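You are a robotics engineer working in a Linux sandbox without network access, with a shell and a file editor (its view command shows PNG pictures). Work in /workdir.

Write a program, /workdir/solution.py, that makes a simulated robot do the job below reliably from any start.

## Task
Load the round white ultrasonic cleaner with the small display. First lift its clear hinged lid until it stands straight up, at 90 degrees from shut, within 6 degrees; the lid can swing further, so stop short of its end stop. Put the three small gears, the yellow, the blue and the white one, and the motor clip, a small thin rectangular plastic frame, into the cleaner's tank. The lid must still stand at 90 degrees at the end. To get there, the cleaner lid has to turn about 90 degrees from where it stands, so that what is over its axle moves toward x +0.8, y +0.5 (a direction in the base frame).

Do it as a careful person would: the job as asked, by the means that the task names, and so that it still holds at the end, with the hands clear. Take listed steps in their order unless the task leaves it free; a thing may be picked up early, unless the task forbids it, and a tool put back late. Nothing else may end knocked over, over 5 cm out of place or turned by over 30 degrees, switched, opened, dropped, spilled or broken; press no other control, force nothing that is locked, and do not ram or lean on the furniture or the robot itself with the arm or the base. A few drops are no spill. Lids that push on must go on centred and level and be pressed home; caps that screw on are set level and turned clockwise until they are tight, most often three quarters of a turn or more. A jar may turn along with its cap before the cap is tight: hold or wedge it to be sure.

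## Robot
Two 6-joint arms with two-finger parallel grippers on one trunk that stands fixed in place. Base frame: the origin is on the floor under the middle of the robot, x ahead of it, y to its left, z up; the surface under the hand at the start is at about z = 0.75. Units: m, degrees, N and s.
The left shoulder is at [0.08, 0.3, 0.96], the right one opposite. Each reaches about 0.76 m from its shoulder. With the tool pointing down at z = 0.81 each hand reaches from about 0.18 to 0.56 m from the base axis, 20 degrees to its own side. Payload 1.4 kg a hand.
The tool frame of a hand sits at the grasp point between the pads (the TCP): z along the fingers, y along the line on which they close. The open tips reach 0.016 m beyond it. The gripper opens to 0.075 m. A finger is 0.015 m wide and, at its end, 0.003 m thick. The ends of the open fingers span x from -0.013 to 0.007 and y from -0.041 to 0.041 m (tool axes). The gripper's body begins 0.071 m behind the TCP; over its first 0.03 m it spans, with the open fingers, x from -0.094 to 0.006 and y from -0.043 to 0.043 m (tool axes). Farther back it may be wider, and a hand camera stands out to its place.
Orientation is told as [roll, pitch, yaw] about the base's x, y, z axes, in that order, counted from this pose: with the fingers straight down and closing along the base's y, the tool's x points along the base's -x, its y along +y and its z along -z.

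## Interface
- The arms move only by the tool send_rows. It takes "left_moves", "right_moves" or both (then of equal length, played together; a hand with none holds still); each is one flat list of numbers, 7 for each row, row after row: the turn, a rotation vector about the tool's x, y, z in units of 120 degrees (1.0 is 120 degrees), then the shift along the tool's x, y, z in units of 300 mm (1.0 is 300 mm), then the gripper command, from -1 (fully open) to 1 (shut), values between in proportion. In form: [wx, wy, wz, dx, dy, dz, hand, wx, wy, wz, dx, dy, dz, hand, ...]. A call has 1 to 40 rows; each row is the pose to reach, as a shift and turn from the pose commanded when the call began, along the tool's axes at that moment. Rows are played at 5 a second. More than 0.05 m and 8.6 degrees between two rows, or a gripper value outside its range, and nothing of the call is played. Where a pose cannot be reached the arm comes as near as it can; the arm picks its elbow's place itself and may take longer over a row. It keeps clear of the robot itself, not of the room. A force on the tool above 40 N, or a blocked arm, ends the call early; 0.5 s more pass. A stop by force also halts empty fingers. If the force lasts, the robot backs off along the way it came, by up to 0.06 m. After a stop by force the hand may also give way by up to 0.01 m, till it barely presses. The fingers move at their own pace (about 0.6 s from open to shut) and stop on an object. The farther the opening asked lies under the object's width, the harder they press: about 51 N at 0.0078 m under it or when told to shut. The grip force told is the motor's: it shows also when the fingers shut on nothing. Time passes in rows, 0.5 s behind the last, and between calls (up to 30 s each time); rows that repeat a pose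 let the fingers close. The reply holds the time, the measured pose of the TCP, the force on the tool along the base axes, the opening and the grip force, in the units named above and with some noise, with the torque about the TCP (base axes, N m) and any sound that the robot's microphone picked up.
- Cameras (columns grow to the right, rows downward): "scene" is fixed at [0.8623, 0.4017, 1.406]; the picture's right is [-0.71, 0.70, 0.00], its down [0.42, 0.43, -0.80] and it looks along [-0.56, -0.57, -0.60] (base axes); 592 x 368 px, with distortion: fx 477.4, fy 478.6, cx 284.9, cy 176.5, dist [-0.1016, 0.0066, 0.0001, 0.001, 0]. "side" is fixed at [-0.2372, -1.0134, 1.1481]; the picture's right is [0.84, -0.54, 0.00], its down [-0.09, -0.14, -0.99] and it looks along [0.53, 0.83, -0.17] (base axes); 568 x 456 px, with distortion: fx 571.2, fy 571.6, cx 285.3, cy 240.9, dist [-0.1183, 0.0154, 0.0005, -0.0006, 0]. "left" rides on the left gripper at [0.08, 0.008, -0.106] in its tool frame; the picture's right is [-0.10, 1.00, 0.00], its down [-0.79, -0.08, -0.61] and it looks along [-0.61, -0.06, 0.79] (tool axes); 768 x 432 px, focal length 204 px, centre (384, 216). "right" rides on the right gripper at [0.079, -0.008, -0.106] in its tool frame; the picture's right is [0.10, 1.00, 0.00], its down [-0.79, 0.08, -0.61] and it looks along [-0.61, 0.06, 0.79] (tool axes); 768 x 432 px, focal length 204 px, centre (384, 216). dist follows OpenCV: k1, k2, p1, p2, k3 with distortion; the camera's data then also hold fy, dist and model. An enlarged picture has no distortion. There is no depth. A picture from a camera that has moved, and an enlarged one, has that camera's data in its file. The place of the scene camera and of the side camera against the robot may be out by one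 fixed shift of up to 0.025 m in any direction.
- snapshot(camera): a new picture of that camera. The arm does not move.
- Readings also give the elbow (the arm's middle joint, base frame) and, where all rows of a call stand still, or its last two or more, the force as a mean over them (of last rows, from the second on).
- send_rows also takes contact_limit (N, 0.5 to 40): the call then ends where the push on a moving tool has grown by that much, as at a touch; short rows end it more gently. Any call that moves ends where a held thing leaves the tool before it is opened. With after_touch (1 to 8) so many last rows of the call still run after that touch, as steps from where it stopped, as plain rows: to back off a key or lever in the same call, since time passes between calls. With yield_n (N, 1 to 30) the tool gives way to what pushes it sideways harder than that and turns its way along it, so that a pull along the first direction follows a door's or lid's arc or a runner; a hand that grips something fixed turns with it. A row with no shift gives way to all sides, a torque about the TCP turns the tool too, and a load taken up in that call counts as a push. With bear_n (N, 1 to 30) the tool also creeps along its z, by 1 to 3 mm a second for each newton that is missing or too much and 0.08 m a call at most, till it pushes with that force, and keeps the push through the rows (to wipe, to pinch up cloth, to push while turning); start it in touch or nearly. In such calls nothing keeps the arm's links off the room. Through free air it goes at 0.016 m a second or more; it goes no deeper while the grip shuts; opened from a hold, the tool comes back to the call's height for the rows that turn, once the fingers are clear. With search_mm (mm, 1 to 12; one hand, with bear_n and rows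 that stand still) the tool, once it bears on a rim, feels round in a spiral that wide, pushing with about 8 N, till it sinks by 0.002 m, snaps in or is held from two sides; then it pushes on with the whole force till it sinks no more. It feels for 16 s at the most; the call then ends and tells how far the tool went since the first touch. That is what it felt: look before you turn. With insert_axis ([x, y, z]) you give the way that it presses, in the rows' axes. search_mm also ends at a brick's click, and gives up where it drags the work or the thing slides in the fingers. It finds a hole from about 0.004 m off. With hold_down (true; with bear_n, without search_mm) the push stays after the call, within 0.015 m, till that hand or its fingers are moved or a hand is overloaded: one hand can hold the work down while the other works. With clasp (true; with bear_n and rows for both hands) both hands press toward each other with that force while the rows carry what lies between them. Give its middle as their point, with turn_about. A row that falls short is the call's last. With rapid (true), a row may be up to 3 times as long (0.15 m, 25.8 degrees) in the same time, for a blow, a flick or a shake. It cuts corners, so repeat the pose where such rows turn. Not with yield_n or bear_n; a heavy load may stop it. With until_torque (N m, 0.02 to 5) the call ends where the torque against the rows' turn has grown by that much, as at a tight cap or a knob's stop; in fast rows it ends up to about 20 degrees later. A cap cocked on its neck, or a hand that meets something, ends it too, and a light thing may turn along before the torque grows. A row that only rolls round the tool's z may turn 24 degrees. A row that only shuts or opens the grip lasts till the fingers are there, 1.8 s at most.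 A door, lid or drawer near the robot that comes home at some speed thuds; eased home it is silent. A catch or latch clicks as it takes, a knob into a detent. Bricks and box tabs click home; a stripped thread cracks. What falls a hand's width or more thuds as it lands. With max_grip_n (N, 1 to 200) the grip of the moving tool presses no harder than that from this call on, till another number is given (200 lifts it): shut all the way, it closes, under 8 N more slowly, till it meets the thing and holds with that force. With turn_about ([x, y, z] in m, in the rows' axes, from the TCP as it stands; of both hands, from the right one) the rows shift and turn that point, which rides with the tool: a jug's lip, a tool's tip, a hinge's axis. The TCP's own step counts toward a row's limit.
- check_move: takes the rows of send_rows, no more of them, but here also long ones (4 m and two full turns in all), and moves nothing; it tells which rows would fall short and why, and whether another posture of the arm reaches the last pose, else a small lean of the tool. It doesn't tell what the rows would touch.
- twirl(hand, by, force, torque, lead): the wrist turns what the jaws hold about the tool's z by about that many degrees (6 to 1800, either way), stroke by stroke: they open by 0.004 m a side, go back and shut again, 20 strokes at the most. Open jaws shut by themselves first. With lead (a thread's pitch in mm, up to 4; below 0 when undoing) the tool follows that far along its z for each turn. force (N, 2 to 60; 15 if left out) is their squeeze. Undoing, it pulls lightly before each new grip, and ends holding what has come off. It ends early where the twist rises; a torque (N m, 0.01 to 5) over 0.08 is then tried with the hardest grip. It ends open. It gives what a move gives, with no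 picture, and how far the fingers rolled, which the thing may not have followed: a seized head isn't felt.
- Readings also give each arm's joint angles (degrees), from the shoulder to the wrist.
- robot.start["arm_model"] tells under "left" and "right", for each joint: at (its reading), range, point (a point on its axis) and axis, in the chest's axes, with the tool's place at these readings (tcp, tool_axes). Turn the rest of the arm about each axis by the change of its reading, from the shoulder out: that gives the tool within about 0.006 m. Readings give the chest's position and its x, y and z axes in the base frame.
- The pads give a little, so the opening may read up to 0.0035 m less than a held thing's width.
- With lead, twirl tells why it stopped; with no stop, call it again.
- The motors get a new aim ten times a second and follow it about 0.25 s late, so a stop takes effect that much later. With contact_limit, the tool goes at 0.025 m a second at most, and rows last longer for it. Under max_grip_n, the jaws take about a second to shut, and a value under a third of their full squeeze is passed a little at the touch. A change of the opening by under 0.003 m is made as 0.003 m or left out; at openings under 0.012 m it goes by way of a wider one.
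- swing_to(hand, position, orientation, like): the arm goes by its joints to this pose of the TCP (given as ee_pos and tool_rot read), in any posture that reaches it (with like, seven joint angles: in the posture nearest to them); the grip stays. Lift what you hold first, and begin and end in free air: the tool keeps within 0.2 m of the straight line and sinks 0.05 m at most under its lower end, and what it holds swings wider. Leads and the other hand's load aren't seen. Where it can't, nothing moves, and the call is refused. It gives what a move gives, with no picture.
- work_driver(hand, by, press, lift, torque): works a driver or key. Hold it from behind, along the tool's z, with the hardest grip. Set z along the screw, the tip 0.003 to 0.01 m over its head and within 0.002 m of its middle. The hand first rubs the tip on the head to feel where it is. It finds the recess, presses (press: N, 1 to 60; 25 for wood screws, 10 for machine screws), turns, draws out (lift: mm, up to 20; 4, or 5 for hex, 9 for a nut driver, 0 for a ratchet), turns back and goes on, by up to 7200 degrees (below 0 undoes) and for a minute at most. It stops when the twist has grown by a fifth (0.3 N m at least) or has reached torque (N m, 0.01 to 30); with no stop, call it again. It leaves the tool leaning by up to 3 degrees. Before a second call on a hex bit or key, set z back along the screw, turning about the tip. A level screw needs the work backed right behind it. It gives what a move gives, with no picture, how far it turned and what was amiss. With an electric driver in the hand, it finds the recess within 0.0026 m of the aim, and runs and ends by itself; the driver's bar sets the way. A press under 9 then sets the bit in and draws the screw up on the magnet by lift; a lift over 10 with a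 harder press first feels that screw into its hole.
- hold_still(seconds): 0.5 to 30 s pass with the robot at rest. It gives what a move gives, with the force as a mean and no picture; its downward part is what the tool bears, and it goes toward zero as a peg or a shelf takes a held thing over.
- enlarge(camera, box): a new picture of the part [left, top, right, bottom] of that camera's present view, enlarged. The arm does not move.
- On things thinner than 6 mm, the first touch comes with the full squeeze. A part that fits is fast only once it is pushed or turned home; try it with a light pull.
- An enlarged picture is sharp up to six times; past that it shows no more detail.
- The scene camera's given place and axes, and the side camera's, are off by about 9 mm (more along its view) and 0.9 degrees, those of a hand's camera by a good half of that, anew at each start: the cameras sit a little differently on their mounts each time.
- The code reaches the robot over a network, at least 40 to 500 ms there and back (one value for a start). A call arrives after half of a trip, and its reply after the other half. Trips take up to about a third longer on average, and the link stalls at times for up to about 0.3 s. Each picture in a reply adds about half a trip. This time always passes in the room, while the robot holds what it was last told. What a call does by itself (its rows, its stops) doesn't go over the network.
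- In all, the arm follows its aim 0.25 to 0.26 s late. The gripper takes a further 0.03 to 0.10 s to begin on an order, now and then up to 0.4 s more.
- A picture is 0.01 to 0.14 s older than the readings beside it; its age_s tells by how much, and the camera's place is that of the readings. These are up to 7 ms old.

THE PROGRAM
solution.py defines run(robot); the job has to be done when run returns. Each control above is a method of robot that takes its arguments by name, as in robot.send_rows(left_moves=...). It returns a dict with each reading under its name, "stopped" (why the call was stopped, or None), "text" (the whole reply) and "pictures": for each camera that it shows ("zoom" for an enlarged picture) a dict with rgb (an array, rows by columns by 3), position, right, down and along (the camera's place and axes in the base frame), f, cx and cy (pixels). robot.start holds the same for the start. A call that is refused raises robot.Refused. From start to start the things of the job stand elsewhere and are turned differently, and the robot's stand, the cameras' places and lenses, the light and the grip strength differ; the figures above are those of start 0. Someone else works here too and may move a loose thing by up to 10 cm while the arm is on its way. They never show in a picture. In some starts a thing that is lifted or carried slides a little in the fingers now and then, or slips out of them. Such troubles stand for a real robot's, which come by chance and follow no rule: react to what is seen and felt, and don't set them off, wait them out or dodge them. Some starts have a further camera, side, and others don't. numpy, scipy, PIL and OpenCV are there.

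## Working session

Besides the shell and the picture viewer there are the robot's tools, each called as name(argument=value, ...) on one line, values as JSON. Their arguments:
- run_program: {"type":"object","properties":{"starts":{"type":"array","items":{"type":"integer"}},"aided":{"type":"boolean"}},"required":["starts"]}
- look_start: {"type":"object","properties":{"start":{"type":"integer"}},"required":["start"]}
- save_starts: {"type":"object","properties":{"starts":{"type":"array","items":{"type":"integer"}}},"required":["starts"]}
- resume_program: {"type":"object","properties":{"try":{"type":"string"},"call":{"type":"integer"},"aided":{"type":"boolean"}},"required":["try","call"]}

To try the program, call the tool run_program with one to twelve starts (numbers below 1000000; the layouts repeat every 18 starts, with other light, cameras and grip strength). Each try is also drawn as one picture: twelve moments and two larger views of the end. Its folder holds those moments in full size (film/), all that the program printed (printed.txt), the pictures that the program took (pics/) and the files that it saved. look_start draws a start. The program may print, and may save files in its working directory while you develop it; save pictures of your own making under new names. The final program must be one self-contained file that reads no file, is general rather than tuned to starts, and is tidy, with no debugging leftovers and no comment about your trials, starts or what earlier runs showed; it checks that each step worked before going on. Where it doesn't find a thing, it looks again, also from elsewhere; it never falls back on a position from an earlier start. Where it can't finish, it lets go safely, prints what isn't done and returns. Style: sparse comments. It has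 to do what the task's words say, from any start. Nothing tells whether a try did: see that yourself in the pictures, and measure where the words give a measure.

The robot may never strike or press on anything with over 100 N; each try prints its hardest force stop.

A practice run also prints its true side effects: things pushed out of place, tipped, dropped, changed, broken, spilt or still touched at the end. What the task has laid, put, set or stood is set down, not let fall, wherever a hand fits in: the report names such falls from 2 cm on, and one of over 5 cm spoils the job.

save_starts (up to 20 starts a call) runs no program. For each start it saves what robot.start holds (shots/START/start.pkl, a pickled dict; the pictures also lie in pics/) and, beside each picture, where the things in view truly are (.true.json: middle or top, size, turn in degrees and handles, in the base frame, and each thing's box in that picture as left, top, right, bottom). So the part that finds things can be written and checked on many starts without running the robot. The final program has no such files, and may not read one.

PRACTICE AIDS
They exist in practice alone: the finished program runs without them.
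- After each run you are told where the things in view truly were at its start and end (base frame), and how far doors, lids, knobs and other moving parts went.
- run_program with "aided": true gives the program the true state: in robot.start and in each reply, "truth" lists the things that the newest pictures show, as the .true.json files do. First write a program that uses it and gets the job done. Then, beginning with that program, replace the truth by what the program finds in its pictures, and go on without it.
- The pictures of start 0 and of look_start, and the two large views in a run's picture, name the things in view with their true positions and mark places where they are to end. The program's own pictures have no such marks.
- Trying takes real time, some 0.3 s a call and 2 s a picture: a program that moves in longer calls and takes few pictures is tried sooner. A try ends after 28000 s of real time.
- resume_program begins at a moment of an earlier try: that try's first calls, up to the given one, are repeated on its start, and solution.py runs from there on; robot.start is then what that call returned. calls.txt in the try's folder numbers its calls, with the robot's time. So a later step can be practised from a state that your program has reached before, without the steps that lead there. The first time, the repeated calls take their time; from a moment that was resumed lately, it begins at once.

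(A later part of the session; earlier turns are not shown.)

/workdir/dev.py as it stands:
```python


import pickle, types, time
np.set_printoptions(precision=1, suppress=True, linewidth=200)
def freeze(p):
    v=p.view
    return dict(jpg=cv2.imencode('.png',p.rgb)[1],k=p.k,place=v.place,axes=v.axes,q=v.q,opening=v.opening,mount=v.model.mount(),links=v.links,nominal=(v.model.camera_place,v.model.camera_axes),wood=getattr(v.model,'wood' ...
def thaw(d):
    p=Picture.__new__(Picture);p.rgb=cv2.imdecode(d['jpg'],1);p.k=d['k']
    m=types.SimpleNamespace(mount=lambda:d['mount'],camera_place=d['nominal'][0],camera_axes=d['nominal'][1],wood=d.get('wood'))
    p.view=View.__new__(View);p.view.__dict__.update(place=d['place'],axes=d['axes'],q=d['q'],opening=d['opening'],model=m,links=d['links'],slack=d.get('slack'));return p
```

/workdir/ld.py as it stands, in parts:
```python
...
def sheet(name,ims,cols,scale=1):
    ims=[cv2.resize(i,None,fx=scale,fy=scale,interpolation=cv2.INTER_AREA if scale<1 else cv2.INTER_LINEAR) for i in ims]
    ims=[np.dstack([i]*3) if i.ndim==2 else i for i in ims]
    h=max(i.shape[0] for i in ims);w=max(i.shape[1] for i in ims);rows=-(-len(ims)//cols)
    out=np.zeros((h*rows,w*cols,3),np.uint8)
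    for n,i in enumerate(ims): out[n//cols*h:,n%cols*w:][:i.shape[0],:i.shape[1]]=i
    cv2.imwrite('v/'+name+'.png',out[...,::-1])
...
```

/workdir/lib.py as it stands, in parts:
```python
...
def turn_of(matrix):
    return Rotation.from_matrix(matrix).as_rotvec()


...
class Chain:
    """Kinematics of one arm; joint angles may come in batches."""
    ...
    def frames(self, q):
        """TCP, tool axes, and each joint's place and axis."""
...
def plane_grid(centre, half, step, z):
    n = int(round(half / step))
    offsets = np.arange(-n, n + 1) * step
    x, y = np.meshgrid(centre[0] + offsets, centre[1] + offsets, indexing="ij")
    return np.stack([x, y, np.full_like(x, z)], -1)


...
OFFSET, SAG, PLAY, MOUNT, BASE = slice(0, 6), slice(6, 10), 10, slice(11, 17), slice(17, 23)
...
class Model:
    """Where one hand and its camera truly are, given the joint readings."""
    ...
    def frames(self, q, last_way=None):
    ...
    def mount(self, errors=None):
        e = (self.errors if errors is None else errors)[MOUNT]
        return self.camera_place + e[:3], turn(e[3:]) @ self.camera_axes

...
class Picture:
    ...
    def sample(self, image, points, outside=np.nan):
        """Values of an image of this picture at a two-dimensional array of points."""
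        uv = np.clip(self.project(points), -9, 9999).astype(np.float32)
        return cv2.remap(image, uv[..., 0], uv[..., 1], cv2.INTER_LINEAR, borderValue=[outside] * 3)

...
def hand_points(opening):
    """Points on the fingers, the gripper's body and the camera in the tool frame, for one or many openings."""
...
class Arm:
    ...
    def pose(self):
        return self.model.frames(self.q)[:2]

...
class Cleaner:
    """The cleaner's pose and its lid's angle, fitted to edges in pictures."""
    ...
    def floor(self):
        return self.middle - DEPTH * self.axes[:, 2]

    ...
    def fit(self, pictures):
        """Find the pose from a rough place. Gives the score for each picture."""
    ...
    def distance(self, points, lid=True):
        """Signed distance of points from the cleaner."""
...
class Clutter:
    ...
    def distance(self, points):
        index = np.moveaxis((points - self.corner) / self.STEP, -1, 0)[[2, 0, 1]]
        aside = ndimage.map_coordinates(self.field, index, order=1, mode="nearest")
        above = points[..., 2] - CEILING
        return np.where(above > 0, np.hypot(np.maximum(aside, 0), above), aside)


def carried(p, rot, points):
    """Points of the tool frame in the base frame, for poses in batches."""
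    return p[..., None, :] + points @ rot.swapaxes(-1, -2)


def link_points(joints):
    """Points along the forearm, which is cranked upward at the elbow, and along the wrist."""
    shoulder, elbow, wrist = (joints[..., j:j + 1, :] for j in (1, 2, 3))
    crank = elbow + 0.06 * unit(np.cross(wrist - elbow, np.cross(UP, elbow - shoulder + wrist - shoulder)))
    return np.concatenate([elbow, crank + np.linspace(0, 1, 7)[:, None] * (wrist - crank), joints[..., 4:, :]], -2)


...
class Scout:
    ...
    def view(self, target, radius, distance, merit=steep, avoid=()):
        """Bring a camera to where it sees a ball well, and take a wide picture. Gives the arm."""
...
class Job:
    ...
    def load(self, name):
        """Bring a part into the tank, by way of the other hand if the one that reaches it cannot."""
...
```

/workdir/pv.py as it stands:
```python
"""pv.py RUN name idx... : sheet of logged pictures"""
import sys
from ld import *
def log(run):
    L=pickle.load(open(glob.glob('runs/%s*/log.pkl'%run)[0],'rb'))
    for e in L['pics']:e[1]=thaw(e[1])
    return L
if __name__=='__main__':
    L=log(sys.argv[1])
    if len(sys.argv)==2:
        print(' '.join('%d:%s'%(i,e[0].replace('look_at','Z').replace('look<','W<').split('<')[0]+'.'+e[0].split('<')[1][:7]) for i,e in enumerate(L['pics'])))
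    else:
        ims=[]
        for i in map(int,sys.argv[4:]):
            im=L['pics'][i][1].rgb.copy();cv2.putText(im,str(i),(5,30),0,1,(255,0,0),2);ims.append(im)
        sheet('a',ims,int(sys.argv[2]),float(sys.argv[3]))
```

```bash
cd /workdir && cat runs/013_start32/trace.txt | grep -v '^   go\|^   via' | cut -c1-170 | head -150
```

```text
survey right [7, 7, 6, 7, 8, 8, 7, 3, 7] tips 2
 fit 32.59223665242607 [ 493.3 -128.8  837.5] [-0.3  0.2 -1.8]
 fit 36.10129769604688 [ 493.6 -129.1  838.1] [ 0.7  0.5 -2. ]
   shift <genexpr><fi [-0.  -0.1 -0.3]
 lidplan right 0.7 [  0. 180.  20.   0.  90. 180.  30.   0.]
   shift cleaner_shif [0.1 0.1 1.4]
   drift [-1.8 -0.5 -0.7] links 7
   jaws 0.0 -> 26.0 4.5 N
   jaws 44.0 -> 43.8 0.0 N
KIN right 90.1
   shift measure_lid< None
   shift measure_lid< None
   shift measure_lid< [-0.5  0.1  0.2]
   lidview#16 89.5 score 1.7 rival 0.6 [-4.8 -2.  30.1]
LID 89.5 true 89.6
  locate#18 yellow gear 1.07 [443.2 -37.5] off [-1.5 -0.8] links 7 el 81 z750
  plan_grasp right cost 1.6 gap 5 open 26 y100 t5 l0
  locate#20 yellow gear 0.01 [434.7 -25.2] off [-8.5 12.2] links 7 el 60 z750
   drift [ 0.  -0.5 -0.2] links 7
   jaws 0.0 -> 16.5 14.1 N
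  plan_placing right cost 0.5 gap 10 open 22 y87 t10 l1
   shift cleaner_shif [-0.4  0.2 -0.6]
   drift [-0.2 -0.5 -0.3] links 7
   jaws 21.5 -> 21.5 0.2 N
  locate#23 yellow gear 0.51 [ 490.2 -139.4] off [ -3. -11.] links 7 el 82 z781
  locate#25 blue gear 0.79 [573.8 104.1] off [0.  0.5] links 7 el 68 z750
  plan_grasp right cost 0.9 gap 9 open 32 y50 t40 l0
  locate#27 blue gear 0.74 [574.  104.1] off [0.2 0. ] links 7 el 39 z750
   drift [-1.7 -0.2 -1.4] links 7
   jaws 0.0 -> 0.0 11.8 N
TROUBLE fingers missed blue gear pick<load<fetch
   jaws 31.8 -> 31.9 0.2 N
  locate#29 blue gear 0.31 [580.6 117.1] off [ 7.  13.2] links 7 el 63 z750
  plan_grasp right cost 2.0 gap 4 open 32 y45 t50 l0
  locate#31 blue gear 0.68 [581.1 117.1] off [0.5 0. ] links 7 el 32 z750
   drift [-0.6  1.  -0.9] links 7
   jaws 0.0 -> 14.4 12.9 N
  plan_placing right cost 0.6 gap 11 open 19 y88 t32 l0
   shift cleaner_shif [ 0.2  0.7 -0.8]
   drift [ 0.6 -0.2 -1.1] links 7
   jaws 19.4 -> 19.3 0.1 N
  locate#34 blue gear 0.70 [ 496.4 -117.1] off [ 3.2 11.2] links 7 el 85 z781
  locate#36 white gear 0.91 [505.1   5.9] off [0.2 0.7] links 7 el 67 z750
  plan_grasp right cost 0.2 gap 13 open 33 y23 t15 l0
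  locate#38 white gear 0.87 [505.3   6.1] off [0.2 0.3] links 7 el 51 z750
   drift [-2.3 -1.6  0.1] links 7
   jaws 0.0 -> 5.0 11.1 N
TROUBLE fingers missed white gear pick<load<fetch
   jaws 33.0 -> 32.9 0.1 N
  locate#40 white gear 0.97 [504.6   9.4] off [0. 4.] links 7 el 72 z750
  plan_grasp right cost 0.3 gap 15 open 33 y23 t15 l0
  locate#42 white gear 0.81 [505.1   9.7] off [0.5 0.3] links 7 el 49 z750
   drift [-1.8 -1.9 -0.6] links 7
   jaws 0.0 -> 15.4 13.8 N
  plan_placing right cost 0.8 gap 11 open 20 y87 t23 l-3
   shift cleaner_shif [ 1.5  0.6 -0.3]
   drift [ 0.3 -0.1 -0.9] links 7
   jaws 20.4 -> 20.6 0.0 N
  locate#45 white gear 0.22 [ 506.9 -121.6] off [13.8  6.8] links 7 el 83 z781
  locate#47 white gear 0.31 [ 497.9 -114.9] off [ 4.7 13.5] links 7 el 64 z781
  locate#49 white gear 0.16 [ 493.9 -122.6] off [0.7 5.8] links 7 el 58 z781
TROUBLE white gear is not seen in tank fetch<attempt<_run_code
  locate#51 white gear 0.30 [ 506.2 -121.9] off [13.   6.5] links 7 el 82 z781
  locate#53 white gear 0.21 [ 507.2 -125.4] off [14.  3.] links 7 el 63 z781
  locate#55 white gear 0.25 [ 509.7 -122.1] off [16.5  6.3] links 0 el 76 z781
  locate#57 white gear 0.11 [595.4 -89.3] off [-9.   3.5] links 6 el 68 z750
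  locate#59 white gear 0.15 [649.2 -36.8] off [0.8 0.5] links 6 el 64 z750
  locate#61 white gear 0.19 [409.1 141.4] off [-0.5 -8.8] links 7 el 72 z750
survey left [7, 8, 9, 17, 21, 20, 20, 16, 11, 24, 20, 26, 13, 10, 19, 28, 12, 17, 18, 12, 25, 11, 14, 10, 14, 13, 23, 13, 14, 10, 8, 12, 7, 10, 11, 0, 8, 8, 13, 10, 8, 16
  locate#81 white gear 0.07 [ 583.9 -102. ] off [ -7.5 -12.5] links 6 el 39 z750
  locate#83 white gear 0.07 [328.1 142.3] off [ 2. 12.] links 7 el 75 z750
  locate#85 white gear 0.07 [321.7 310.5] off [-4.5 13.5] links 7 el 55 z750
  locate#88 white gear 0.20 [415.8 133.1] off [-9.2  0.8] links 7 el 71 z750
  locate#91 white gear 0.15 [ 593.9 -179.1] off [-6.2 -6. ] links 7 el 86 z750
  locate#96 white gear 0.25 [560.5 366. ] off [-13.8  -0.7] links 7 el 78 z750
TROUBLE white gear is not to be seen find<load<fetch
  locate#103 white gear 0.34 [ 509.4 -129.1] off [16.2 -0.8] links 6 el 81 z781
  locate#105 white gear 0.28 [ 508.9 -127.4] off [15.8  1. ] links 7 el 75 z781
  locate#107 white gear 0.28 [ 508.7 -129.9] off [15.5 -1.5] links 7 el 74 z781
  locate#109 white gear 0.21 [578.7 397. ] off [-8.  -1.7] links 7 el 69 z750
  locate#113 white gear 0.11 [409.5  29.6] off [ -5.7 -11.8] links 7 el 75 z750
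  locate#121 white gear 0.15 [452.3 -89.6] off [-13.7  -3.8] links 6 el 73 z750
  locate#130 white gear 0.10 [309.5  32.2] off [ 8.5 -8.5] links 7 el 75 z750
  locate#136 white gear 0.05 [206.4 248.9] off [ -4.5 -13.5] links 7 el 52 z750
  locate#141 white gear 0.18 [575.3 544.7] off [4.2 9.5] links 7 el 78 z750
TROUBLE white gear is not to be seen find<load<fetch
  locate#143 motor clip 0.00 [652.8 -37.7] off [  6.5 -13.5] links 7 el 60 z750
  locate#145 motor clip 0.10 [634.9 -38.6] off [11.5 -9.5] links 7 el 62 z750
  locate#147 motor clip 1.14 [649.3 -29.2] off [ 3. -5.] links 7 el 59 z750
  plan_grasp right cost 9.1 gap -1 open 66 y-11 t50 l-0
  locate#149 motor clip 1.86 [649.3 -29.2] off [0. 0.] links 7 el 55 z750
  plan_grasp right cost 9.1 gap -1 open 66 y-11 t50 l-0
  locate#151 motor clip 1.88 [648.8 -27.7] off [-0.5  1.5] links 6 el 46 z750
  plan_grasp right cost 9.2 gap -1 open 64 y-5 t45 l0
  plan_grasp left cost 3.8 gap 11 open 65 y-47 t50 l0
  locate#153 motor clip 1.36 [649.8 -28.7] off [0.5 0.5] links 6 el 32 z750
   drift [-0.4  0.1  0.1] links 6
   jaws 0.0 -> 26.2 13.1 N
TROUBLE fingers missed motor clip pick<load<fetch
   jaws 65.1 -> 65.3 0.0 N
  locate#155 motor clip 0.81 [656.2 -34.5] off [ 9.5 -9.5] links 7 el 52 z750
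  locate#158 motor clip 0.33 [663.2 -42.4] off [ 3.5 -2.5] links 7 el 57 z750
```

```bash
cd /workdir && cat ld.py; ls runs/013_start20 runs/013_start25 runs/013_start32; cat runs/013_start20/printed.txt 2>/dev/null | head; tail -5 runs/013_start20/calls.txt | cut -c1-200; tail -5 runs/013_start25/calls.txt | cut -c1-200; free -m; nproc
```

```text
import pickle,glob
from lib import *
exec(open('dev.py').read())
def load(path):
    d=pickle.load(open(path+'/log.pkl','rb'))
    d['S']=[thaw(p) for p in d['S']];d['C']=[[thaw(p) for p in g] for g in d['C']];d['H']=[(t,thaw(w),thaw(z)) for t,w,z in d['H']]
    return d
def sheet(name,ims,cols,scale=1):
    ims=[cv2.resize(i,None,fx=scale,fy=scale,interpolation=cv2.INTER_AREA if scale<1 else cv2.INTER_LINEAR) for i in ims]
    ims=[np.dstack([i]*3) if i.ndim==2 else i for i in ims]
    h=max(i.shape[0] for i in ims);w=max(i.shape[1] for i in ims);rows=-(-len(ims)//cols)
    out=np.zeros((h*rows,w*cols,3),np.uint8)
    for n,i in enumerate(ims): out[n//cols*h:,n%cols*w:][:i.shape[0],:i.shape[1]]=i
    cv2.imwrite('v/'+name+'.png',out[...,::-1])
def live(n,path=None):
    """Pictures of a logged run on a fresh, uncalibrated model."""
    d=load(path or 'runs/006_start%d'%n);s=pickle.load(open(f'shots/{n}/start.pkl','rb'))
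    m=Model(Chain(s['arm_model']['right'],np.array(s['chest position']),np.eye(3)))
    v0=d['S'][0].view;m.camera_place,m.camera_axes=v0.model.camera_place,v0.model.camera_axes
    last=v0.q
    groups=[[p] for p in d['S']]+d['C']+[[w,z] for t,w,z in d['H']]
    for g in groups:
        q=g[0].view.q;m.last_way=np.clip(m.last_way+(q-last)/.002,-1,1);last=q
        v=View(m,q,g[0].view.opening)
        for p in g:p.view=v
    d['model']=m;d['all']=[g[0] for g in groups];m.wood=wood_colour(d['S'])
    return d
STARTS=(0,1,2,5,7,12,14,16)
runs/013_start20:
calls.txt
film
film.png
pics
printed.txt
solution.py

runs/013_start25:
calls.txt
film
film.png
pics
printed.txt
solution.py

runs/013_start32:
calls.txt
film
film.png
log.pkl
pics
printed.txt
solution.py
trace.txt
119 307.2 s enlarge
120 311.1 s send_rows
121 312.4 s send_rows
122 315.9 s send_rows
123 318.4 s send_rows
434 1260.1 s enlarge
435 1267.6 s send_rows
436 1267.8 s enlarge
437 1276.9 s send_rows
438 1277.2 s enlarge
               total        used        free      shared  buff/cache   available
Mem:            3984         352        3470          13         382        3631
Swap:              0           0           0
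2
```

```bash
cd /workdir && cat runs/013_start32/trace.txt | grep -v '^   go\|^   via' | cut -c1-170 | sed -n '151,260p'; cat runs/013_start20/printed.txt; cat runs/013_start25/printed.txt
```

```text
(no output)
```

```bash
cd /workdir && python3 - <<'E'
from pv import *
L=log('013_start32')
last=None
for i,e in enumerate(L['pics']):
    t=e[4]
    s={ (k[0][:6],k[1]):(v.get('middle') or v.get('top'), v.get('now')) for k,v in t.items()}
    if last:
        ch={k:v for k,v in s.items() if k not in last or (v[1]!=last[k][1]) or np.abs(np.subtract(v[0],last[k][0])).max()>0.002}
        if ch: print(i,e[0][:30],e[3],ch)
    else: print(s)
    last=s
E
```

```text
{('cleane', 0): (None, -0.0), ('spur g', 0.018): (None, None), ('ultras', 0.132): (None, None), ('spur g', 0.015): (None, None), ('spur g', 0.016): (None, None), ('motor ', 0.032): (None, None)}Traceback (most recent call last):
  File "<stdin>", line 8, in <module>
TypeError: unsupported operand type(s) for -: 'NoneType' and 'NoneType'
```

```bash
cd /workdir && wc runs/013_start32/trace.txt; grep -n 'locate#158' runs/013_start32/trace.txt; tail -n +$(grep -n 'locate#153' runs/013_start32/trace.txt | cut -d: -f1) runs/013_start32/trace.txt | cut -c1-200; cat runs/013_start32/printed.txt | cut -c1-1500; python3 - <<'E'
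from pv import *
L=log('013_start32')
print(L['pics'][5][4])
print(len(L['pics']))
E
```

```text
 220 1787 9825 runs/013_start32/trace.txt
188:  locate#158 motor clip 0.33 [663.2 -42.4] off [ 3.5 -2.5] links 7 el 57 z750
  locate#153 motor clip 1.36 [649.8 -28.7] off [0.5 0.5] links 6 el 32 z750
   drift [-0.4  0.1  0.1] links 6
   go close_in<pick<load miss [-2.6  1.  -5.6] F [-9.7, 5.8, 1.9] w65.0 t1082
   go close_in<pick<load miss [4.4 1.5 7.5] F [8.6, -4.2, -1.9] w65.0 t1084
   go close_in<pick<load miss [-2.   0.6 -5.7] F [-3.7, 1.8, 0.8] w65.0 t1086
   jaws 0.0 -> 26.2 13.1 N
TROUBLE fingers missed motor clip pick<load<fetch
   jaws 65.1 -> 65.3 0.0 N
   go withdraw<recover<attempt miss [ 1.9 -0.3  4.6] F [6.9, -4.0, -1.6] w65.3 t1098
   via 1
   via 1
  locate#155 motor clip 0.81 [656.2 -34.5] off [ 9.5 -9.5] links 7 el 52 z750
  locate#158 motor clip 0.33 [663.2 -42.4] off [ 3.5 -2.5] links 7 el 57 z750
   via 1
   via 1
   via 1
   via 1
   via 1
   via 1
   via 1
   via 1
   via 1
   via 1
   via 1
   via 1
   via 1
   via 1
   via 1
   via 1
   via 1
   via 1
   via 1
   via 1
   via 1
   via 1
   via 1
   via 1
   via 1
   via 1
   via 1
   via 1
   via 1
   via 1
   via 1
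   via 1
Not done: loading the white gear (the white gear is not to be seen)
Not done: loading the motor clip (row 9 steps farther than a row can; nothing moved)
Not done: keeping the lid upright (row 9 steps farther than a row can; nothing moved)
clock 1426 cpu 593 pics 194 ['KIN right 90.1', 'LID 89.5 true 89.6', 'TROUBLE fingers missed blue gear pick<load<fetch', 'TROUBLE fingers missed white gear pick<load<fetch', 'TROUBLE white gear is not seen in tank fetch<attempt<_run_co', 'TROUBLE white gear is not to be seen find<load<fetch', 'TROUBLE white gear is not to be seen find<load<fetch', 'TROUBLE fingers missed motor clip pick<load<fetch']
{('cleaner lid', 0): {'name': 'cleaner lid', 'centre': [0.512, -0.133, 0.842], 'handles': [[0.582, -0.136, 0.841]], 'moves': 'turns', 'axis': [-0.05, -1.0, 0.0], 'pivot': [0.443, -0.129, 0.841], 'now': -0.0, 'shut_open': [0.0, 105.0]}, ('spur gear', 0.018): {'name': 'spur gear', 'centre': [0.462, -0.04, 0.753], 'size': [0.018, 0.018, 0.007], 'yaw': 124.0, 'tilt': 0, 'foot_top_z': [0.75, 0.757]}, ('ultrasonic cleaner', 0.132): {'name': 'ultrasonic cleaner', 'centre': [0.53, -0.133, 0.794], 'size': [0.132, 0.167, 0.088], 'yaw': 87.0, 'tilt': 0, 'foot_top_z': [0.75, 0.838]}, ('spur gear', 0.015): {'name': 'spur gear', 'centre': [0.594, 0.1, 0.753], 'size': [0.015, 0.015, 0.007], 'yaw': -141.0, 'tilt': 0, 'foot_top_z': [0.75, 0.757]}, ('spur gear', 0.016): {'name': 'spur gear', 'centre': [0.523, 0.002, 0.753], 'size': [0.016, 0.016, 0.007], 'yaw': -49.0, 'tilt': 0, 'foot_top_z': [0.75, 0.757]}, ('motor clip', 0.032): {'name': 'motor clip', 'centre': [0.662, -0.028, 0.753], 'size': [0.032, 0.041, 0.006], 'yaw': 10.0, 'tilt': 0, 'foot_top_z': [0.75, 0.756]}}
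194
```

```bash
cd /workdir && python3 - <<'E'
from pv import *
L=log('013_start32')
last=None
for i,e in enumerate(L['pics']):
    t=e[4]
    s={ (k[0][:6],k[1]):(v['centre'], v.get('now'),v.get('tilt')) for k,v in t.items()}
    if last:
        ch={k:v for k,v in s.items() if k not in last or (v[1]!=last[k][1]) or np.abs(np.subtract(v[0],last[k][0])).max()>0.002}
        if ch: print(i,e[0][:30],e[3],ch)
    last=s
print([ (i,e[3]) for i,e in enumerate(L['pics'])][150:])
E
awk '{print}' runs/013_start32/calls.txt | tail -150 | awk '{printf "%s:%s:%s ", $1,$2,substr($4,1,4)}'; grep -v 'send_rows$\|enlarge$' runs/013_start32/calls.txt | head
```

```text
14 look<view<measure_lid 18 {('cleane', 0): ([0.442, -0.129, 0.91], 89.6, None)}
21 look<cleaner_shift<load 34 {('spur g', 0.018): ([0.509, -0.143, 0.874], None, 5)}
22 look<view<find_in_tank 41 {('spur g', 0.018): ([0.509, -0.143, 0.787], None, 0)}
28 look<view<find 54 {('spur g', 0.015): ([0.601, 0.113, 0.753], None, 0)}
32 look<cleaner_shift<load 65 {('spur g', 0.015): ([0.513, -0.121, 0.871], None, 19)}
33 look<view<find_in_tank 72 {('spur g', 0.015): ([0.514, -0.121, 0.787], None, 0)}
39 look<view<find 84 {('spur g', 0.016): ([0.522, 0.005, 0.753], None, 0)}
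43 look<cleaner_shift<load 96 {('spur g', 0.016): ([0.513, -0.123, 0.87], None, 8)}
44 look<view<find_in_tank 103 {('cleane', 0): ([0.442, -0.129, 0.91], 89.7, None), ('spur g', 0.016): ([0.523, -0.127, 0.791], None, 27)}
148 look<view<choose_grasp 168 {('cleane', 0): ([0.44, -0.13, 0.91], 91.3, None), ('spur g', 0.016): ([0.524, -0.128, 0.789], None, 13)}
150 look<view<choose_grasp 171 {('cleane', 0): ([0.438, -0.131, 0.91], 92.7, None), ('spur g', 0.018): ([0.507, -0.145, 0.787], None, 0), ('spur g', 0.015): ([0.513, -0.122, 0.787], None, 0), ('spur g', 0.016): ([0.523, -0.13, 0.789], None, 13)}
154 look<view<find 186 {('motor ', 0.032): ([0.674, -0.038, 0.753], None, 0)}
167 look<view<find 189 {('cleane', 0): ([0.437, -0.131, 0.91], 93.0, None)}
170 look<view<find 190 {('cleane', 0): ([0.434, -0.134, 0.91], 93.6, None), ('spur g', 0.018): ([0.505, -0.146, 0.787], None, 0), ('ultras', 0.132): ([0.526, -0.136, 0.794], None, 0), ('spur g', 0.015): ([0.51, -0.123, 0.787], None, 0), ('spur g', 0.016): ([0.521, -0.131, 0.789], None, 13)}
171 look<view<find 190 {('cleane', 0): ([0.509, -0.15, 0.842], -0.0, None), ('spur g', 0.018): ([0.499, -0.178, 0.787], None, 0), ('ultras', 0.132): ([0.526, -0.152, 0.794], None, 0), ('spur g', 0.015): ([0.515, -0.155, 0.787], None, 0), ('spur g', 0.016): ([0.522, -0.172, 0.787], None, 0)}
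[(150, 171), (151, 171), (152, 175), (153, 175), (154, 186), (155, 186), (156, 187), (157, 187), (158, 187), (159, 188), (160, 188), (161, 188), (162, 188), (163, 188), (164, 188), (165, 188), (166, 188), (167, 189), (168, 189), (169, 190), (170, 190), (171, 190), (172, 190), (173, 191), (174, 193), (175, 194), (176, 194), (177, 195), (178, 196), (179, 196), (180, 197), (181, 198), (182, 199), (183, 200), (184, 201), (185, 202), (186, 206), (187, 207), (188, 208), (189, 209), (190, 210), (191, 211), (192, 212), (193, 213)]
314:886.5:enla 315:893.0:send 316:893.3:enla 317:899.1:send 318:899.5:enla 319:902.7:enla 320:907.8:send 321:908.1:enla 322:916.6:send 323:916.9:enla 324:924.5:send 325:929.1:send 326:929.5:enla 327:930.1:enla 328:937.6:send 329:937.9:enla 330:938.4:enla 331:946.5:send 332:955.1:send 333:955.5:enla 334:958.9:enla 335:965.5:send 336:966.0:enla 337:972.1:send 338:972.4:enla 339:982.1:send 340:986.8:send 341:987.1:enla 342:994.5:send 343:997.0:send 344:997.4:enla 345:1001.8:enla 346:1006.6:send 347:1011.3:send 348:1011.7:enla 349:1015.3:enla 350:1018.8:send 351:1019.1:enla 352:1023.5:enla 353:1027.7:send 354:1028.0:enla 355:1031.5:enla 356:1038.5:send 357:1038.9:enla 358:1042.0:enla 359:1054.5:send 360:1054.8:enla 361:1058.2:enla 362:1069.2:send 363:1073.0:send 364:1073.3:enla 365:1076.8:enla 366:1081.8:send 367:1083.7:send 368:1085.8:send 369:1087.0:send 370:1091.9:send 371:1093.1:send 372:1095.0:send 373:1097.7:send 374:1102.0:send 375:1107.4:send 376:1107.8:enla 377:1111.8:enla 378:1116.8:send 379:1117.2:enla 380:1124.3:send 381:1124.7:enla 382:1129.8:enla 383:1133.6:send 384:1133.9:enla 385:1140.6:send 386:1141.0:enla 387:1148.0:send 388:1148.3:enla 389:1156.0:send 390:1156.3:enla 391:1164.8:send 392:1165.2:enla 393:1170.1:send 394:1170.5:enla 395:1178.9:send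 396:1179.2:enla 397:1187.5:send 398:1187.8:enla 399:1201.1:send 400:1201.5:enla 401:1202.0:enla 402:1209.2:send 403:1209.6:enla 404:1210.1:enla 405:1218.0:send 406:1218.3:enla 407:1225.3:send 408:1225.6:enla 409:1234.3:send 410:1234.6:enla 411:1244.3:send 412:1244.6:enla 413:1251.7:send 414:1256.9:send 415:1257.2:enla 416:1267.6:send 417:1272.7:send 418:1273.0:enla 419:1281.1:send 420:1281.4:enla 421:1287.7:send 422:1288.0:enla 423:1295.3:send 424:1300.2:send 425:1300.6:enla 426:1305.9:send 427:1308.1:send 428:1308.5:enla 429:1309.0:enla 430:1318.4:send 431:1319.5:send 432:1319.8:enla 433:1326.4:send 434:1331.3:send 435:1331.7:enla 436:1332.2:enla 437:1342.4:send 438:1344.4:send 439:1344.8:enla 440:1351.8:send 441:1352.1:enla 442:1357.9:send 443:1358.2:enla 444:1364.5:send 445:1364.8:enla 446:1369.8:send 447:1370.2:enla 448:1380.8:send 449:1381.9:enla 450:1387.4:send 451:1387.8:enla 452:1393.5:send 453:1393.9:enla 454:1400.5:send 455:1400.9:enla 456:1407.4:send 457:1407.8:enla 458:1413.5:send 459:1413.8:enla 460:1418.9:send 461:1419.2:enla 462:1426.2:send 463:1426.5:enla 
```

View /workdir/runs/013_start32/film.png

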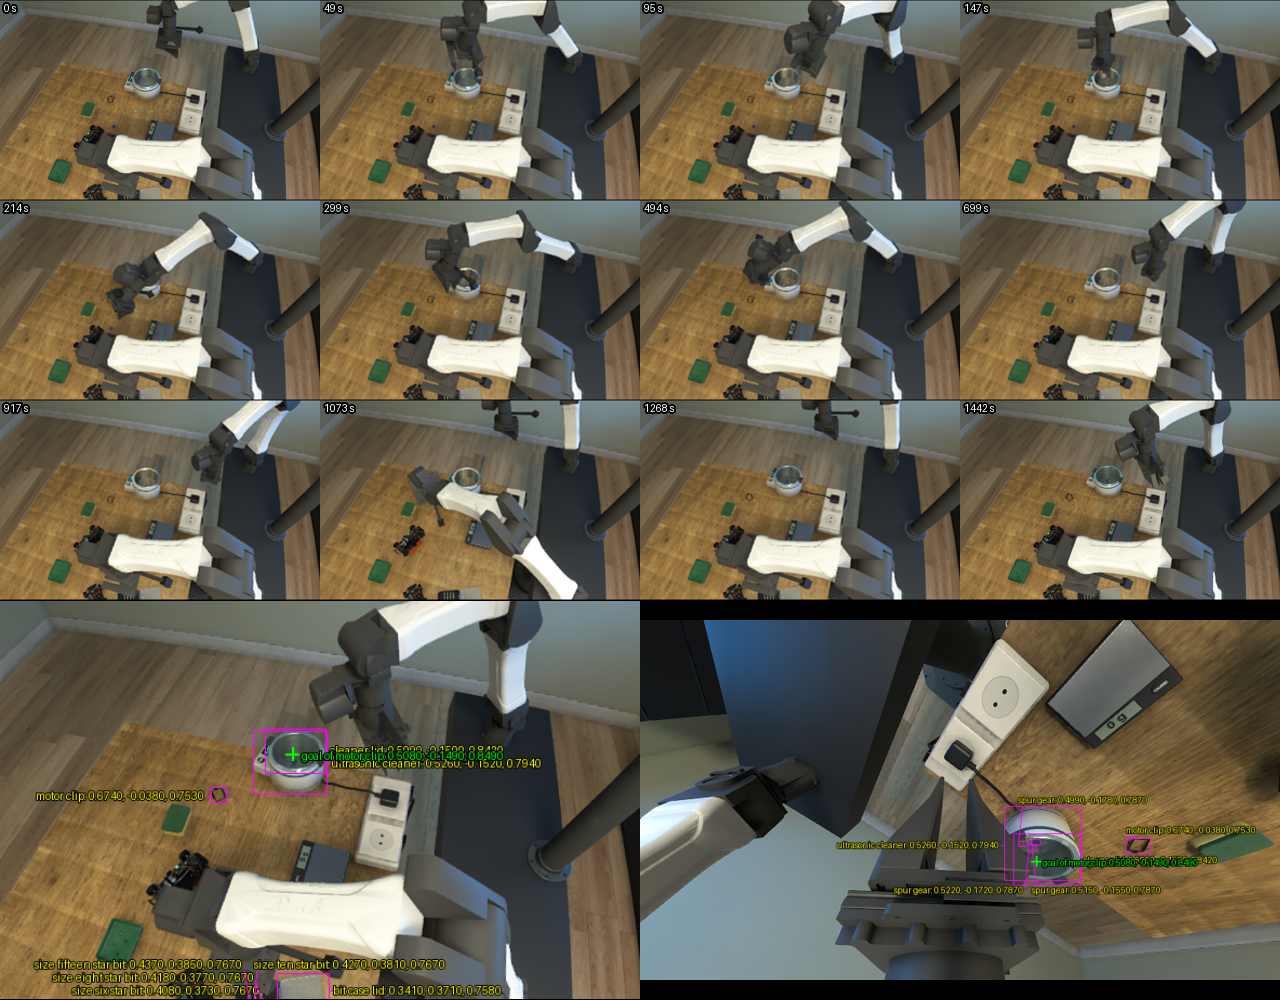

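```bash
cd /workdir && cat > an8.py <<'E'
import sys
from pv import *
run=sys.argv[1]
L=log(run)
s=pickle.load(open('shots/0/start.pkl','rb'))
import types
def models(L,start):
    ms=[]
    for side,e in zip(('right','left'),L['errors']):
        m=Model(Chain(start['arm_model'][side],np.array(start['chest position']),np.eye(3)));m.errors=e;ms.append(m)
    return ms
ms=models(L,s)
c=Cleaner((0,0),0);c.pose,c.angle=L['cleaner']
def side(p):
    return int(np.argmin([np.linalg.norm(m.frames(p.view.q)[0]+m.frames(p.view.q)[1]@p.view.model.mount()[0]-p.view.place) for m in ms]))
for i in map(int,sys.argv[2:]):
    a,b=L['pics'][i-1][1],L['pics'][i][1]
    sa,sb=side(a),side(b)
    m=ms[sb]
    print(i,'arms',sa,sb,'q',np.degrees(a.view.q),np.degrees(b.view.q),'open',b.view.opening)
    if sa!=sb: continue
    q=np.linspace(a.view.q,b.view.q,30)
    p,rot,j,_=m.frames(q)
    hp=hand_points(b.view.opening)
    d=c.distance(carried(p,rot,hp));dl=c.distance(link_points(j))
    k=np.unravel_index(d.argmin(),d.shape);kl=np.unravel_index(dl.argmin(),dl.shape)
    print('   hand',d.min(1)[::3]*1000,'at',k[0],hp[k[1]]*1000,'links',dl.min(1)[::3]*1000,kl,link_points(j)[kl]*1000)
print(c.pose,c.angle)
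E
ls shots | tr '\n' ' '; python3 an8.py 013_start32 148 150 167 170 171 172
```

```text
0 1 10 11 12 13 14 15 16 17 2 3 4 5 6 7 8 9 148 arms 0 0 q [ 15.7  48.2  62.2  55.   95.7 100.9] [ 20.4  44.2  71.5  35.3 104.   92.4] open 0.0206
   hand [ 9.9  9.1  8.9  8.8  8.8  9.3 11.1 13.8 17.  20.4] at 9 [  7.  -13.3  16. ] links [109.1 108.5 107.6 106.7 105.8 105.  104.2 103.5 102.8 102.2] (np.int64(29), np.int64(9)) [ 530.2 -140.   995.6]
150 arms 0 0 q [ 20.5  44.2  71.5  35.3 104.   92.4] [ 18.2  48.1  58.2  53.8  71.4 -92.9] open 0.0206
   hand [22.7  9.1  0.7  1.1 -1.2  2.4 16.3 20.  21.3 25.8] at 13 [  74.   20. -106.] links [101.7 102.5 103.3 104.  104.6 105.1 105.6 106.1 106.6 107.1] (np.int64(0), np.int64(9)) [ 530.2 -139.9  995.5]
167 arms 0 0 q [  4.4  55.6  75.3 -11.7  65.6  88.4] [ 45.4  35.   85.6  76.1  95.8 -39.1] open 0.0206
   hand [70.3 35.1  9.  -4.9 -6.9 -6.8 -3.4 -3.4  6.9 40.2] at 13 [  7.  -13.8  13. ] links [133.  114.9  99.2  81.6  70.9  55.4  22.1  22.   54.4  90. ] (np.int64(19), np.int64(9)) [441.8 -71.1 956.3]
170 arms 0 0 q [ 36.   48.6  72.   22.6  95.4 -95.4] [ 48.3  44.9  61.4  60.5  94.7 -72.9] open 0.0206
   hand [55.1 57.8 56.2 49.4 44.2 43.5 46.7 47.3 42.8 38.6] at 29 [ 104.   20. -106.] links [ 90.6  93.1  97.  102.  108.  115.  122.2 129.9 138.3 147.2] (np.int64(0), np.int64(9)) [484.7  -3.1 965.6]
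171 arms 0 0 q [ 48.3  44.9  61.4  60.5  94.7 -72.9] [   6.2   47.7   64.7   38.5  108.  -102.5] open 0.0199
   hand [37.2 38.2 15.9 26.2 32.8 36.7 50.7 66.1 66.2 75.4] at 6 [  7.  43. -62.] links [153.4 126.9 104.4  87.9  82.3  85.3  99.  116.2 136.7 157.2] (np.int64(12), np.int64(9)) [ 486.9  -58.2 1012.6]
172 arms 0 0 q [   6.2   47.7   64.7   38.5  108.  -102.5] [-3.1 32.8 83.3 74.8 92.7 -3.1] open 0.0199
   hand [92.1 89.1 88.5 90.1 93.4 98.  97.3 95.3 95.4 97.7] at 5 [-97.  35. -50.] links [172.2 167.5 163.3 160.  157.5 156.1 155.9 156.9 159.1 162.4] (np.int64(17), np.int64(9)) [ 497.7 -305.5 1006.7]
[ 0.5 -0.1  0.8  0.   0.  -0. ] 89.5
```

```bash
cd /workdir && python3 - <<'E'
from pv import *
for run in ('013_start32','013_start23','013_start29','013_start21'):
    L=log(run)
    c=Cleaner((0,0),0);c.pose,c.angle=L['cleaner']
    c0=c.pose.copy();c.angle=0
    pics=[e[1] for e in L['pics'] if e[0].startswith(('survey','look<view<find_cl'))][:11]
    c.fit(pics)
    print(run,(c.pose-c0)[:3]*1000,np.degrees(c.pose-c0)[3:],'est',c0[:3]*1000,'true',L['pics'][3][4].get(('cleaner lid',0),{}).get('centre'))
    for e in L['errors']: print('   off',np.degrees(e[OFFSET]),'base',e[BASE][:3]*1000,np.degrees(e[BASE][3:]))
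E
```

```text
013_start32 [ 3.5 -5.6 -0.3] [-0.6 -0.2 -0.5] est [ 493.6 -129.1  838.1] true [0.512, -0.133, 0.842]
   off [-0.6  0.3 -0.5  3.9 -1.4 -1.4] base [ 0.1 -1.6 -4.9] [ 0.  -0.9 -0. ]
   off [-0.4  0.4 -0.5  3.6 -1.7  0. ] base [-0.1  1.6 -5.6] [ 0.1 -1.4  0. ]
013_start23 [ 7.2 -4.9  0.4] [ 0.3  0.  -0.4] est [492.1  77.3 837.2] true [0.493, 0.081, 0.842]
   off [-0.8 -0.4 -0.3  1.   1.7  1.3] base [ 1.3  0.9 -2.9] [ 0.2 -0.5 -0. ]
   off [ 1.2  0.7 -0.8 -2.3  0.5  1.2] base [-1.3 -0.9 -3.4] [-0.3 -1.6 -0.1]
013_start29 [1.2 0.5 0.5] [0.2 0.  0. ] est [488.7 109.3 837.2] true [0.478, 0.112, 0.842]
   off [-0.   0.1  0.2 -3.1  0.5 -2.2] base [ 0.  -0.   0.1] [-0.  -1.1  0. ]
   off [0. 0. 0. 0. 0. 0.] base [0. 0. 0.] [0. 0. 0.]
013_start21 [-0.3  1.3  0. ] [ 0.1 -0.2 -0.1] est [432.5  23.1 837.7] true [0.434, 0.023, 0.842]
   off [0.  0.3 0.1 0.4 0.2 1. ] base [-0.2  1.1 -1. ] [-0.1 -1.2  0. ]
   off [-0.3 -0.2  0.1  0.6 -0.8 -3.7] base [ 0.2 -1.1 -1.2] [-0.  -0.8  0. ]
```

```bash
cd /workdir && sed -n '20,100p' runs/013_start32/trace.txt | cut -c1-150; python3 pv.py 013_start32 3 0.55 20 27 38 42 153 155
```

```text
   shift measure_lid< None
   shift measure_lid< [-0.5  0.1  0.2]
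   lidview#16 89.5 score 1.7 rival 0.6 [-4.8 -2.  30.1]
LID 89.5 true 89.6
   via 1
  locate#18 yellow gear 1.07 [443.2 -37.5] off [-1.5 -0.8] links 7 el 81 z750
  plan_grasp right cost 1.6 gap 5 open 26 y100 t5 l0
   go pick<load<fetch miss [ 0.5  1.2 -1.7] F [0.2, 0.0, 1.2] w24.8 t129
  locate#20 yellow gear 0.01 [434.7 -25.2] off [-8.5 12.2] links 7 el 60 z750
   drift [ 0.  -0.5 -0.2] links 7
   go close_in<pick<load miss [ 0.2  0.8 -5.1] F [-1.8, -1.3, 4.1] w24.9 t134
   jaws 0.0 -> 16.5 14.1 N
   go withdraw<pick<load miss [ 2.5 -1.1  2.2] F [1.5, 1.0, -2.0] w16.5 t140
  plan_placing right cost 0.5 gap 10 open 22 y87 t10 l1
   via 1
   shift cleaner_shif [-0.4  0.2 -0.6]
   drift [-0.2 -0.5 -0.3] links 7
   go set_down<load<fetch miss [ 0.4  0.2 -2.1] F [0.2, -0.2, 2.9] w16.5 t152
   go close_in<set_down<load miss [ 0.4  0.3 -0.8] F [-5.1, -1.6, 1.6] w16.5 t154
   jaws 21.5 -> 21.5 0.2 N
   go withdraw<set_down<load miss [ 1.  -0.3  1.6] F [-5.9, -1.6, -2.8] w21.5 t159
   via 1
  locate#23 yellow gear 0.51 [ 490.2 -139.4] off [ -3. -11.] links 7 el 82 z781
  locate#25 blue gear 0.79 [573.8 104.1] off [0.  0.5] links 7 el 68 z750
  plan_grasp right cost 0.9 gap 9 open 32 y50 t40 l0
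   via 1
  locate#27 blue gear 0.74 [574.  104.1] off [0.2 0. ] links 7 el 39 z750
   drift [-1.7 -0.2 -1.4] links 7
   go close_in<pick<load miss [-14.   -7.4 -34.9] F [1.8, 0.5, 6.8] w31.3 t185
   go close_in<pick<load miss [-0.3 -1.8 -1.7] F [6.0, 3.8, 0.7] w31.5 t188
   go close_in<pick<load miss [-0.8 -0.9 -4.1] F [-8.6, -5.9, 1.5] w31.5 t190
   jaws 0.0 -> 0.0 11.8 N
TROUBLE fingers missed blue gear pick<load<fetch
   jaws 31.8 -> 31.9 0.2 N
   go withdraw<recover<attempt miss [4.6 1.3 8. ] F [-8.5, -6.5, -2.0] w31.9 t201
  locate#29 blue gear 0.31 [580.6 117.1] off [ 7.  13.2] links 7 el 63 z750
  plan_grasp right cost 2.0 gap 4 open 32 y45 t50 l0
  locate#31 blue gear 0.68 [581.1 117.1] off [0.5 0. ] links 7 el 32 z750
   drift [-0.6  1.  -0.9] links 7
   go close_in<pick<load miss [-1.   0.9 -3.8] F [-6.7, -6.3, 1.5] w31.9 t221
   go close_in<pick<load miss [2.5 1.5 5.8] F [6.6, 4.8, -2.6] w31.9 t223
   go close_in<pick<load miss [-0.1 -0.3 -4.5] F [-6.7, -5.2, 2.5] w31.9 t225
   jaws 0.0 -> 14.4 12.9 N
   go withdraw<pick<load miss [ 1.9 -1.4  4.6] F [6.0, 4.5, -1.3] w14.4 t232
  plan_placing right cost 0.6 gap 11 open 19 y88 t32 l0
   via 1
   shift cleaner_shif [ 0.2  0.7 -0.8]
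   drift [ 0.6 -0.2 -1.1] links 7
   go set_down<load<fetch miss [-0.   2.7  0.5] F [0.2, -0.3, 1.6] w14.4 t245
   go close_in<set_down<load miss [-0.8  1.4 -0.8] F [1.6, -1.5, 2.6] w14.4 t247
   jaws 19.4 -> 19.3 0.1 N
   go withdraw<set_down<load miss [-0.1  0.3  2. ] F [1.6, -0.1, -1.3] w19.3 t253
   via 1
  locate#34 blue gear 0.70 [ 496.4 -117.1] off [ 3.2 11.2] links 7 el 85 z781
   via 1
  locate#36 white gear 0.91 [505.1   5.9] off [0.2 0.7] links 7 el 67 z750
  plan_grasp right cost 0.2 gap 13 open 33 y23 t15 l0
   go pick<load<fetch miss [ 1.2  0.3 -0.8] F [0.6, 0.3, 2.2] w33.4 t278
  locate#38 white gear 0.87 [505.3   6.1] off [0.2 0.3] links 7 el 51 z750
   drift [-2.3 -1.6  0.1] links 7
   go close_in<pick<load miss [ 0.2 -1.6 -5.3] F [-4.2, -2.3, 2.2] w33.4 t284
   jaws 0.0 -> 5.0 11.1 N
TROUBLE fingers missed white gear pick<load<fetch
   jaws 33.0 -> 32.9 0.1 N
   go withdraw<recover<attempt miss [-2.  -0.6 -6.4] F [-8.3, -6.5, -1.4] w32.9 t295
  locate#40 white gear 0.97 [504.6   9.4] off [0. 4.] links 7 el 72 z750
  plan_grasp right cost 0.3 gap 15 open 33 y23 t15 l0
   go pick<load<fetch miss [3.5 1.  6.6] F [3.7, 1.9, 0.9] w32.9 t311
  locate#42 white gear 0.81 [505.1   9.7] off [0.5 0.3] links 7 el 49 z750
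   drift [-1.8 -1.9 -0.6] links 7
   go close_in<pick<load miss [-2.2 -3.7 -4.7] F [-8.2, -5.6, 2.0] w32.9 t328
   go close_in<pick<load miss [4.  2.8 6.3] F [6.0, 5.1, -1.1] w32.9 t330
   go close_in<pick<load miss [ 0.5  0.1 -4.4] F [-8.3, -5.2, 1.2] w32.9 t332
   jaws 0.0 -> 15.4 13.8 N
   go withdraw<pick<load miss [0.1 2.2 0.4] F [-9.3, -7.2, -1.8] w15.4 t339
  plan_placing right cost 0.8 gap 11 open 20 y87 t23 l-3
   via 1
   shift cleaner_shif [ 1.5  0.6 -0.3]
   drift [ 0.3 -0.1 -0.9] links 7
   go set_down<load<fetch miss [ 1.2 -0.9 -0.6] F [-1.2, 0.5, 2.2] w15.4 t353
   go close_in<set_down<load miss [-0.2  0.2 -2.6] F [-0.1, 1.3, 3.5] w15.4 t355
```

View /workdir/v/a.png

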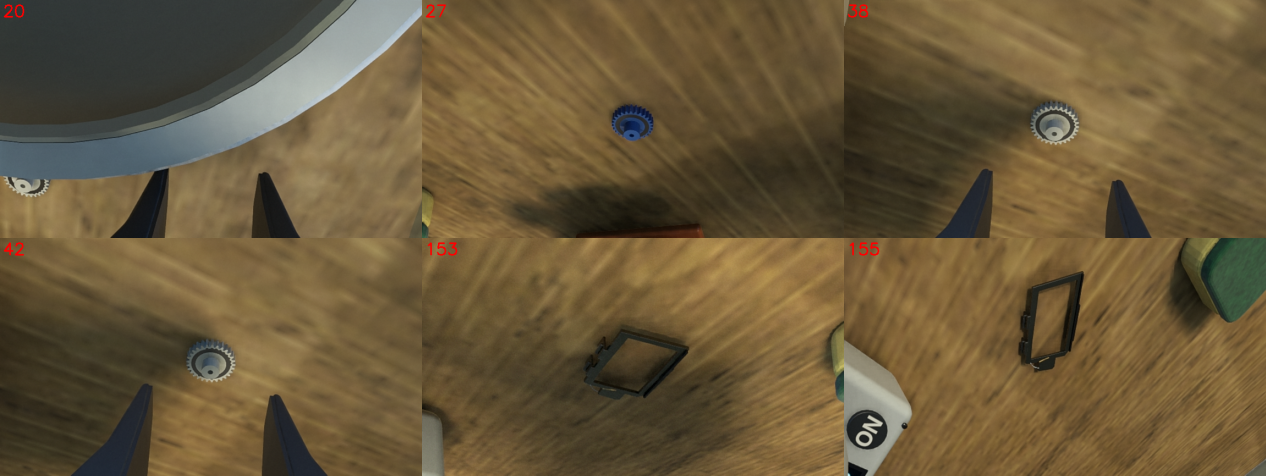

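```bash
cd /workdir && cat > an9.py <<'E'
import sys
from pv import *
ims=[]
for a in sys.argv[1:]:
    run,i=a.split(':');L=log(run);p=L['pics'][int(i)][1]
    place,axes=p.view.model.mount()
    print(a,'mount',(place-p.view.model.camera_place)*1000,np.degrees(turn_of(axes@p.view.model.camera_axes.T)),'open',p.view.opening,'f',p.k[0,0])
    im=cv2.resize(np.clip(p.rgb*1.6,0,255).astype(np.uint8),None,fx=4,fy=4,interpolation=cv2.INTER_CUBIC)
    for side in(-1,1):
        pts=np.array([[x,side*(p.view.opening/2+t),z] for x,z in((0.0055,0.016),) for t in(0,0.0015,0.003)])
        l=(pts-place)@axes;uv=(l[:,:2]/l[:,2:]*p.k[0,0]+p.k[:2,2]+0.5)*4
        for u in uv: cv2.circle(im,tuple(int(v) for v in u),3,(255,0,0),-1)
        u=uv[1].astype(int);c=im[max(0,u[1]-100):u[1]+140,max(0,u[0]-100):u[0]+100]
        ims.append(c.copy())
sheet('a',ims,6,1)
E
python3 an9.py 013_start32:38 013_start32:42 013_start32:0 013_start32:4 013_start29:0 013_start23:0
```

```text
013_start32:38 mount [-4.4  3.1  3.4] [-0.2 -0.3 -0.1] open 0.0334 f 885.8
013_start32:42 mount [-4.4  3.1  3.4] [-0.2 -0.3 -0.1] open 0.0329 f 881.4
013_start32:0 mount [-4.4  3.1  3.4] [-0.2 -0.3 -0.1] open 0.075 f 305.4
013_start32:4 mount [-4.4  3.1  3.4] [-0.2 -0.3 -0.1] open 0.075 f 305.4
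013_start29:0 mount [-3.1 -1.7  2.9] [-0.5  0.3 -0.1] open 0.0749 f 305.4
013_start23:0 mount [-3.1 -2.7 -5.8] [-0.  -0.4  0.2] open 0.075 f 305.4
```

View /workdir/v/a.png

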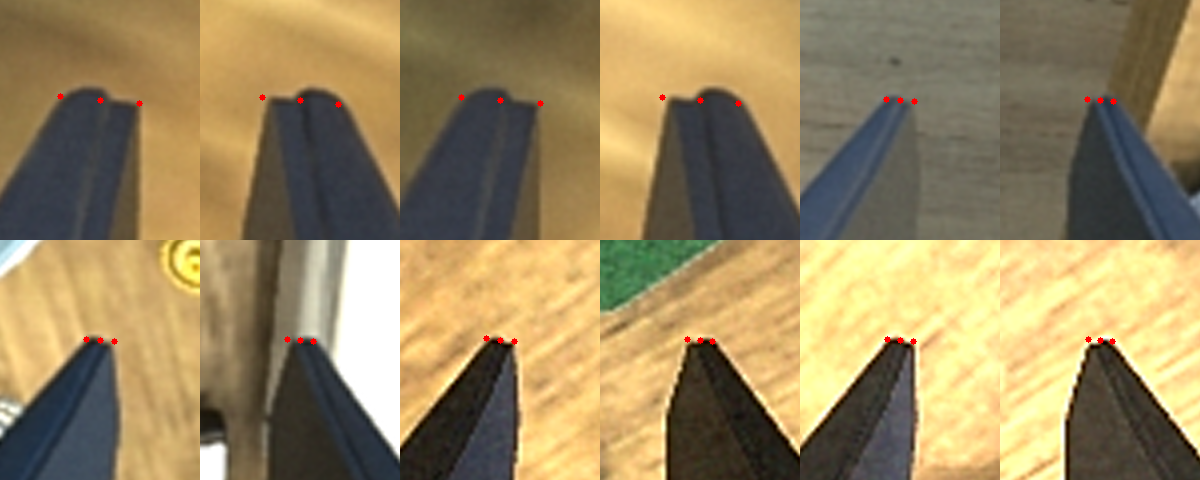

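```bash
cd /workdir && cat > an10.py <<'E'
import sys
from pv import *
ims=[]
for run in sys.argv[1:]:
    L=log(run)
    for i,e in enumerate(L['pics']):
        if 'look_at<find_in_tank' in e[0]:
            p=e[1];c=Cleaner((0,0),0);c.pose,c.angle=e[2]
            g=plane_grid(c.floor,0.055,0.0005,c.floor[2]+0.003)
            im=p.sample(p.rgb,g[::-1,::-1],0).copy();cv2.putText(im,run[-2:]+':%d'%i,(2,16),0,0.55,(255,0,0),2);ims.append(im)
print(len(ims))
sheet('a',ims[:42],7,0.9)
E
python3 an10.py 013_start32 013_start21 013_start23 013_start29 012_start12
```

```text
30
```

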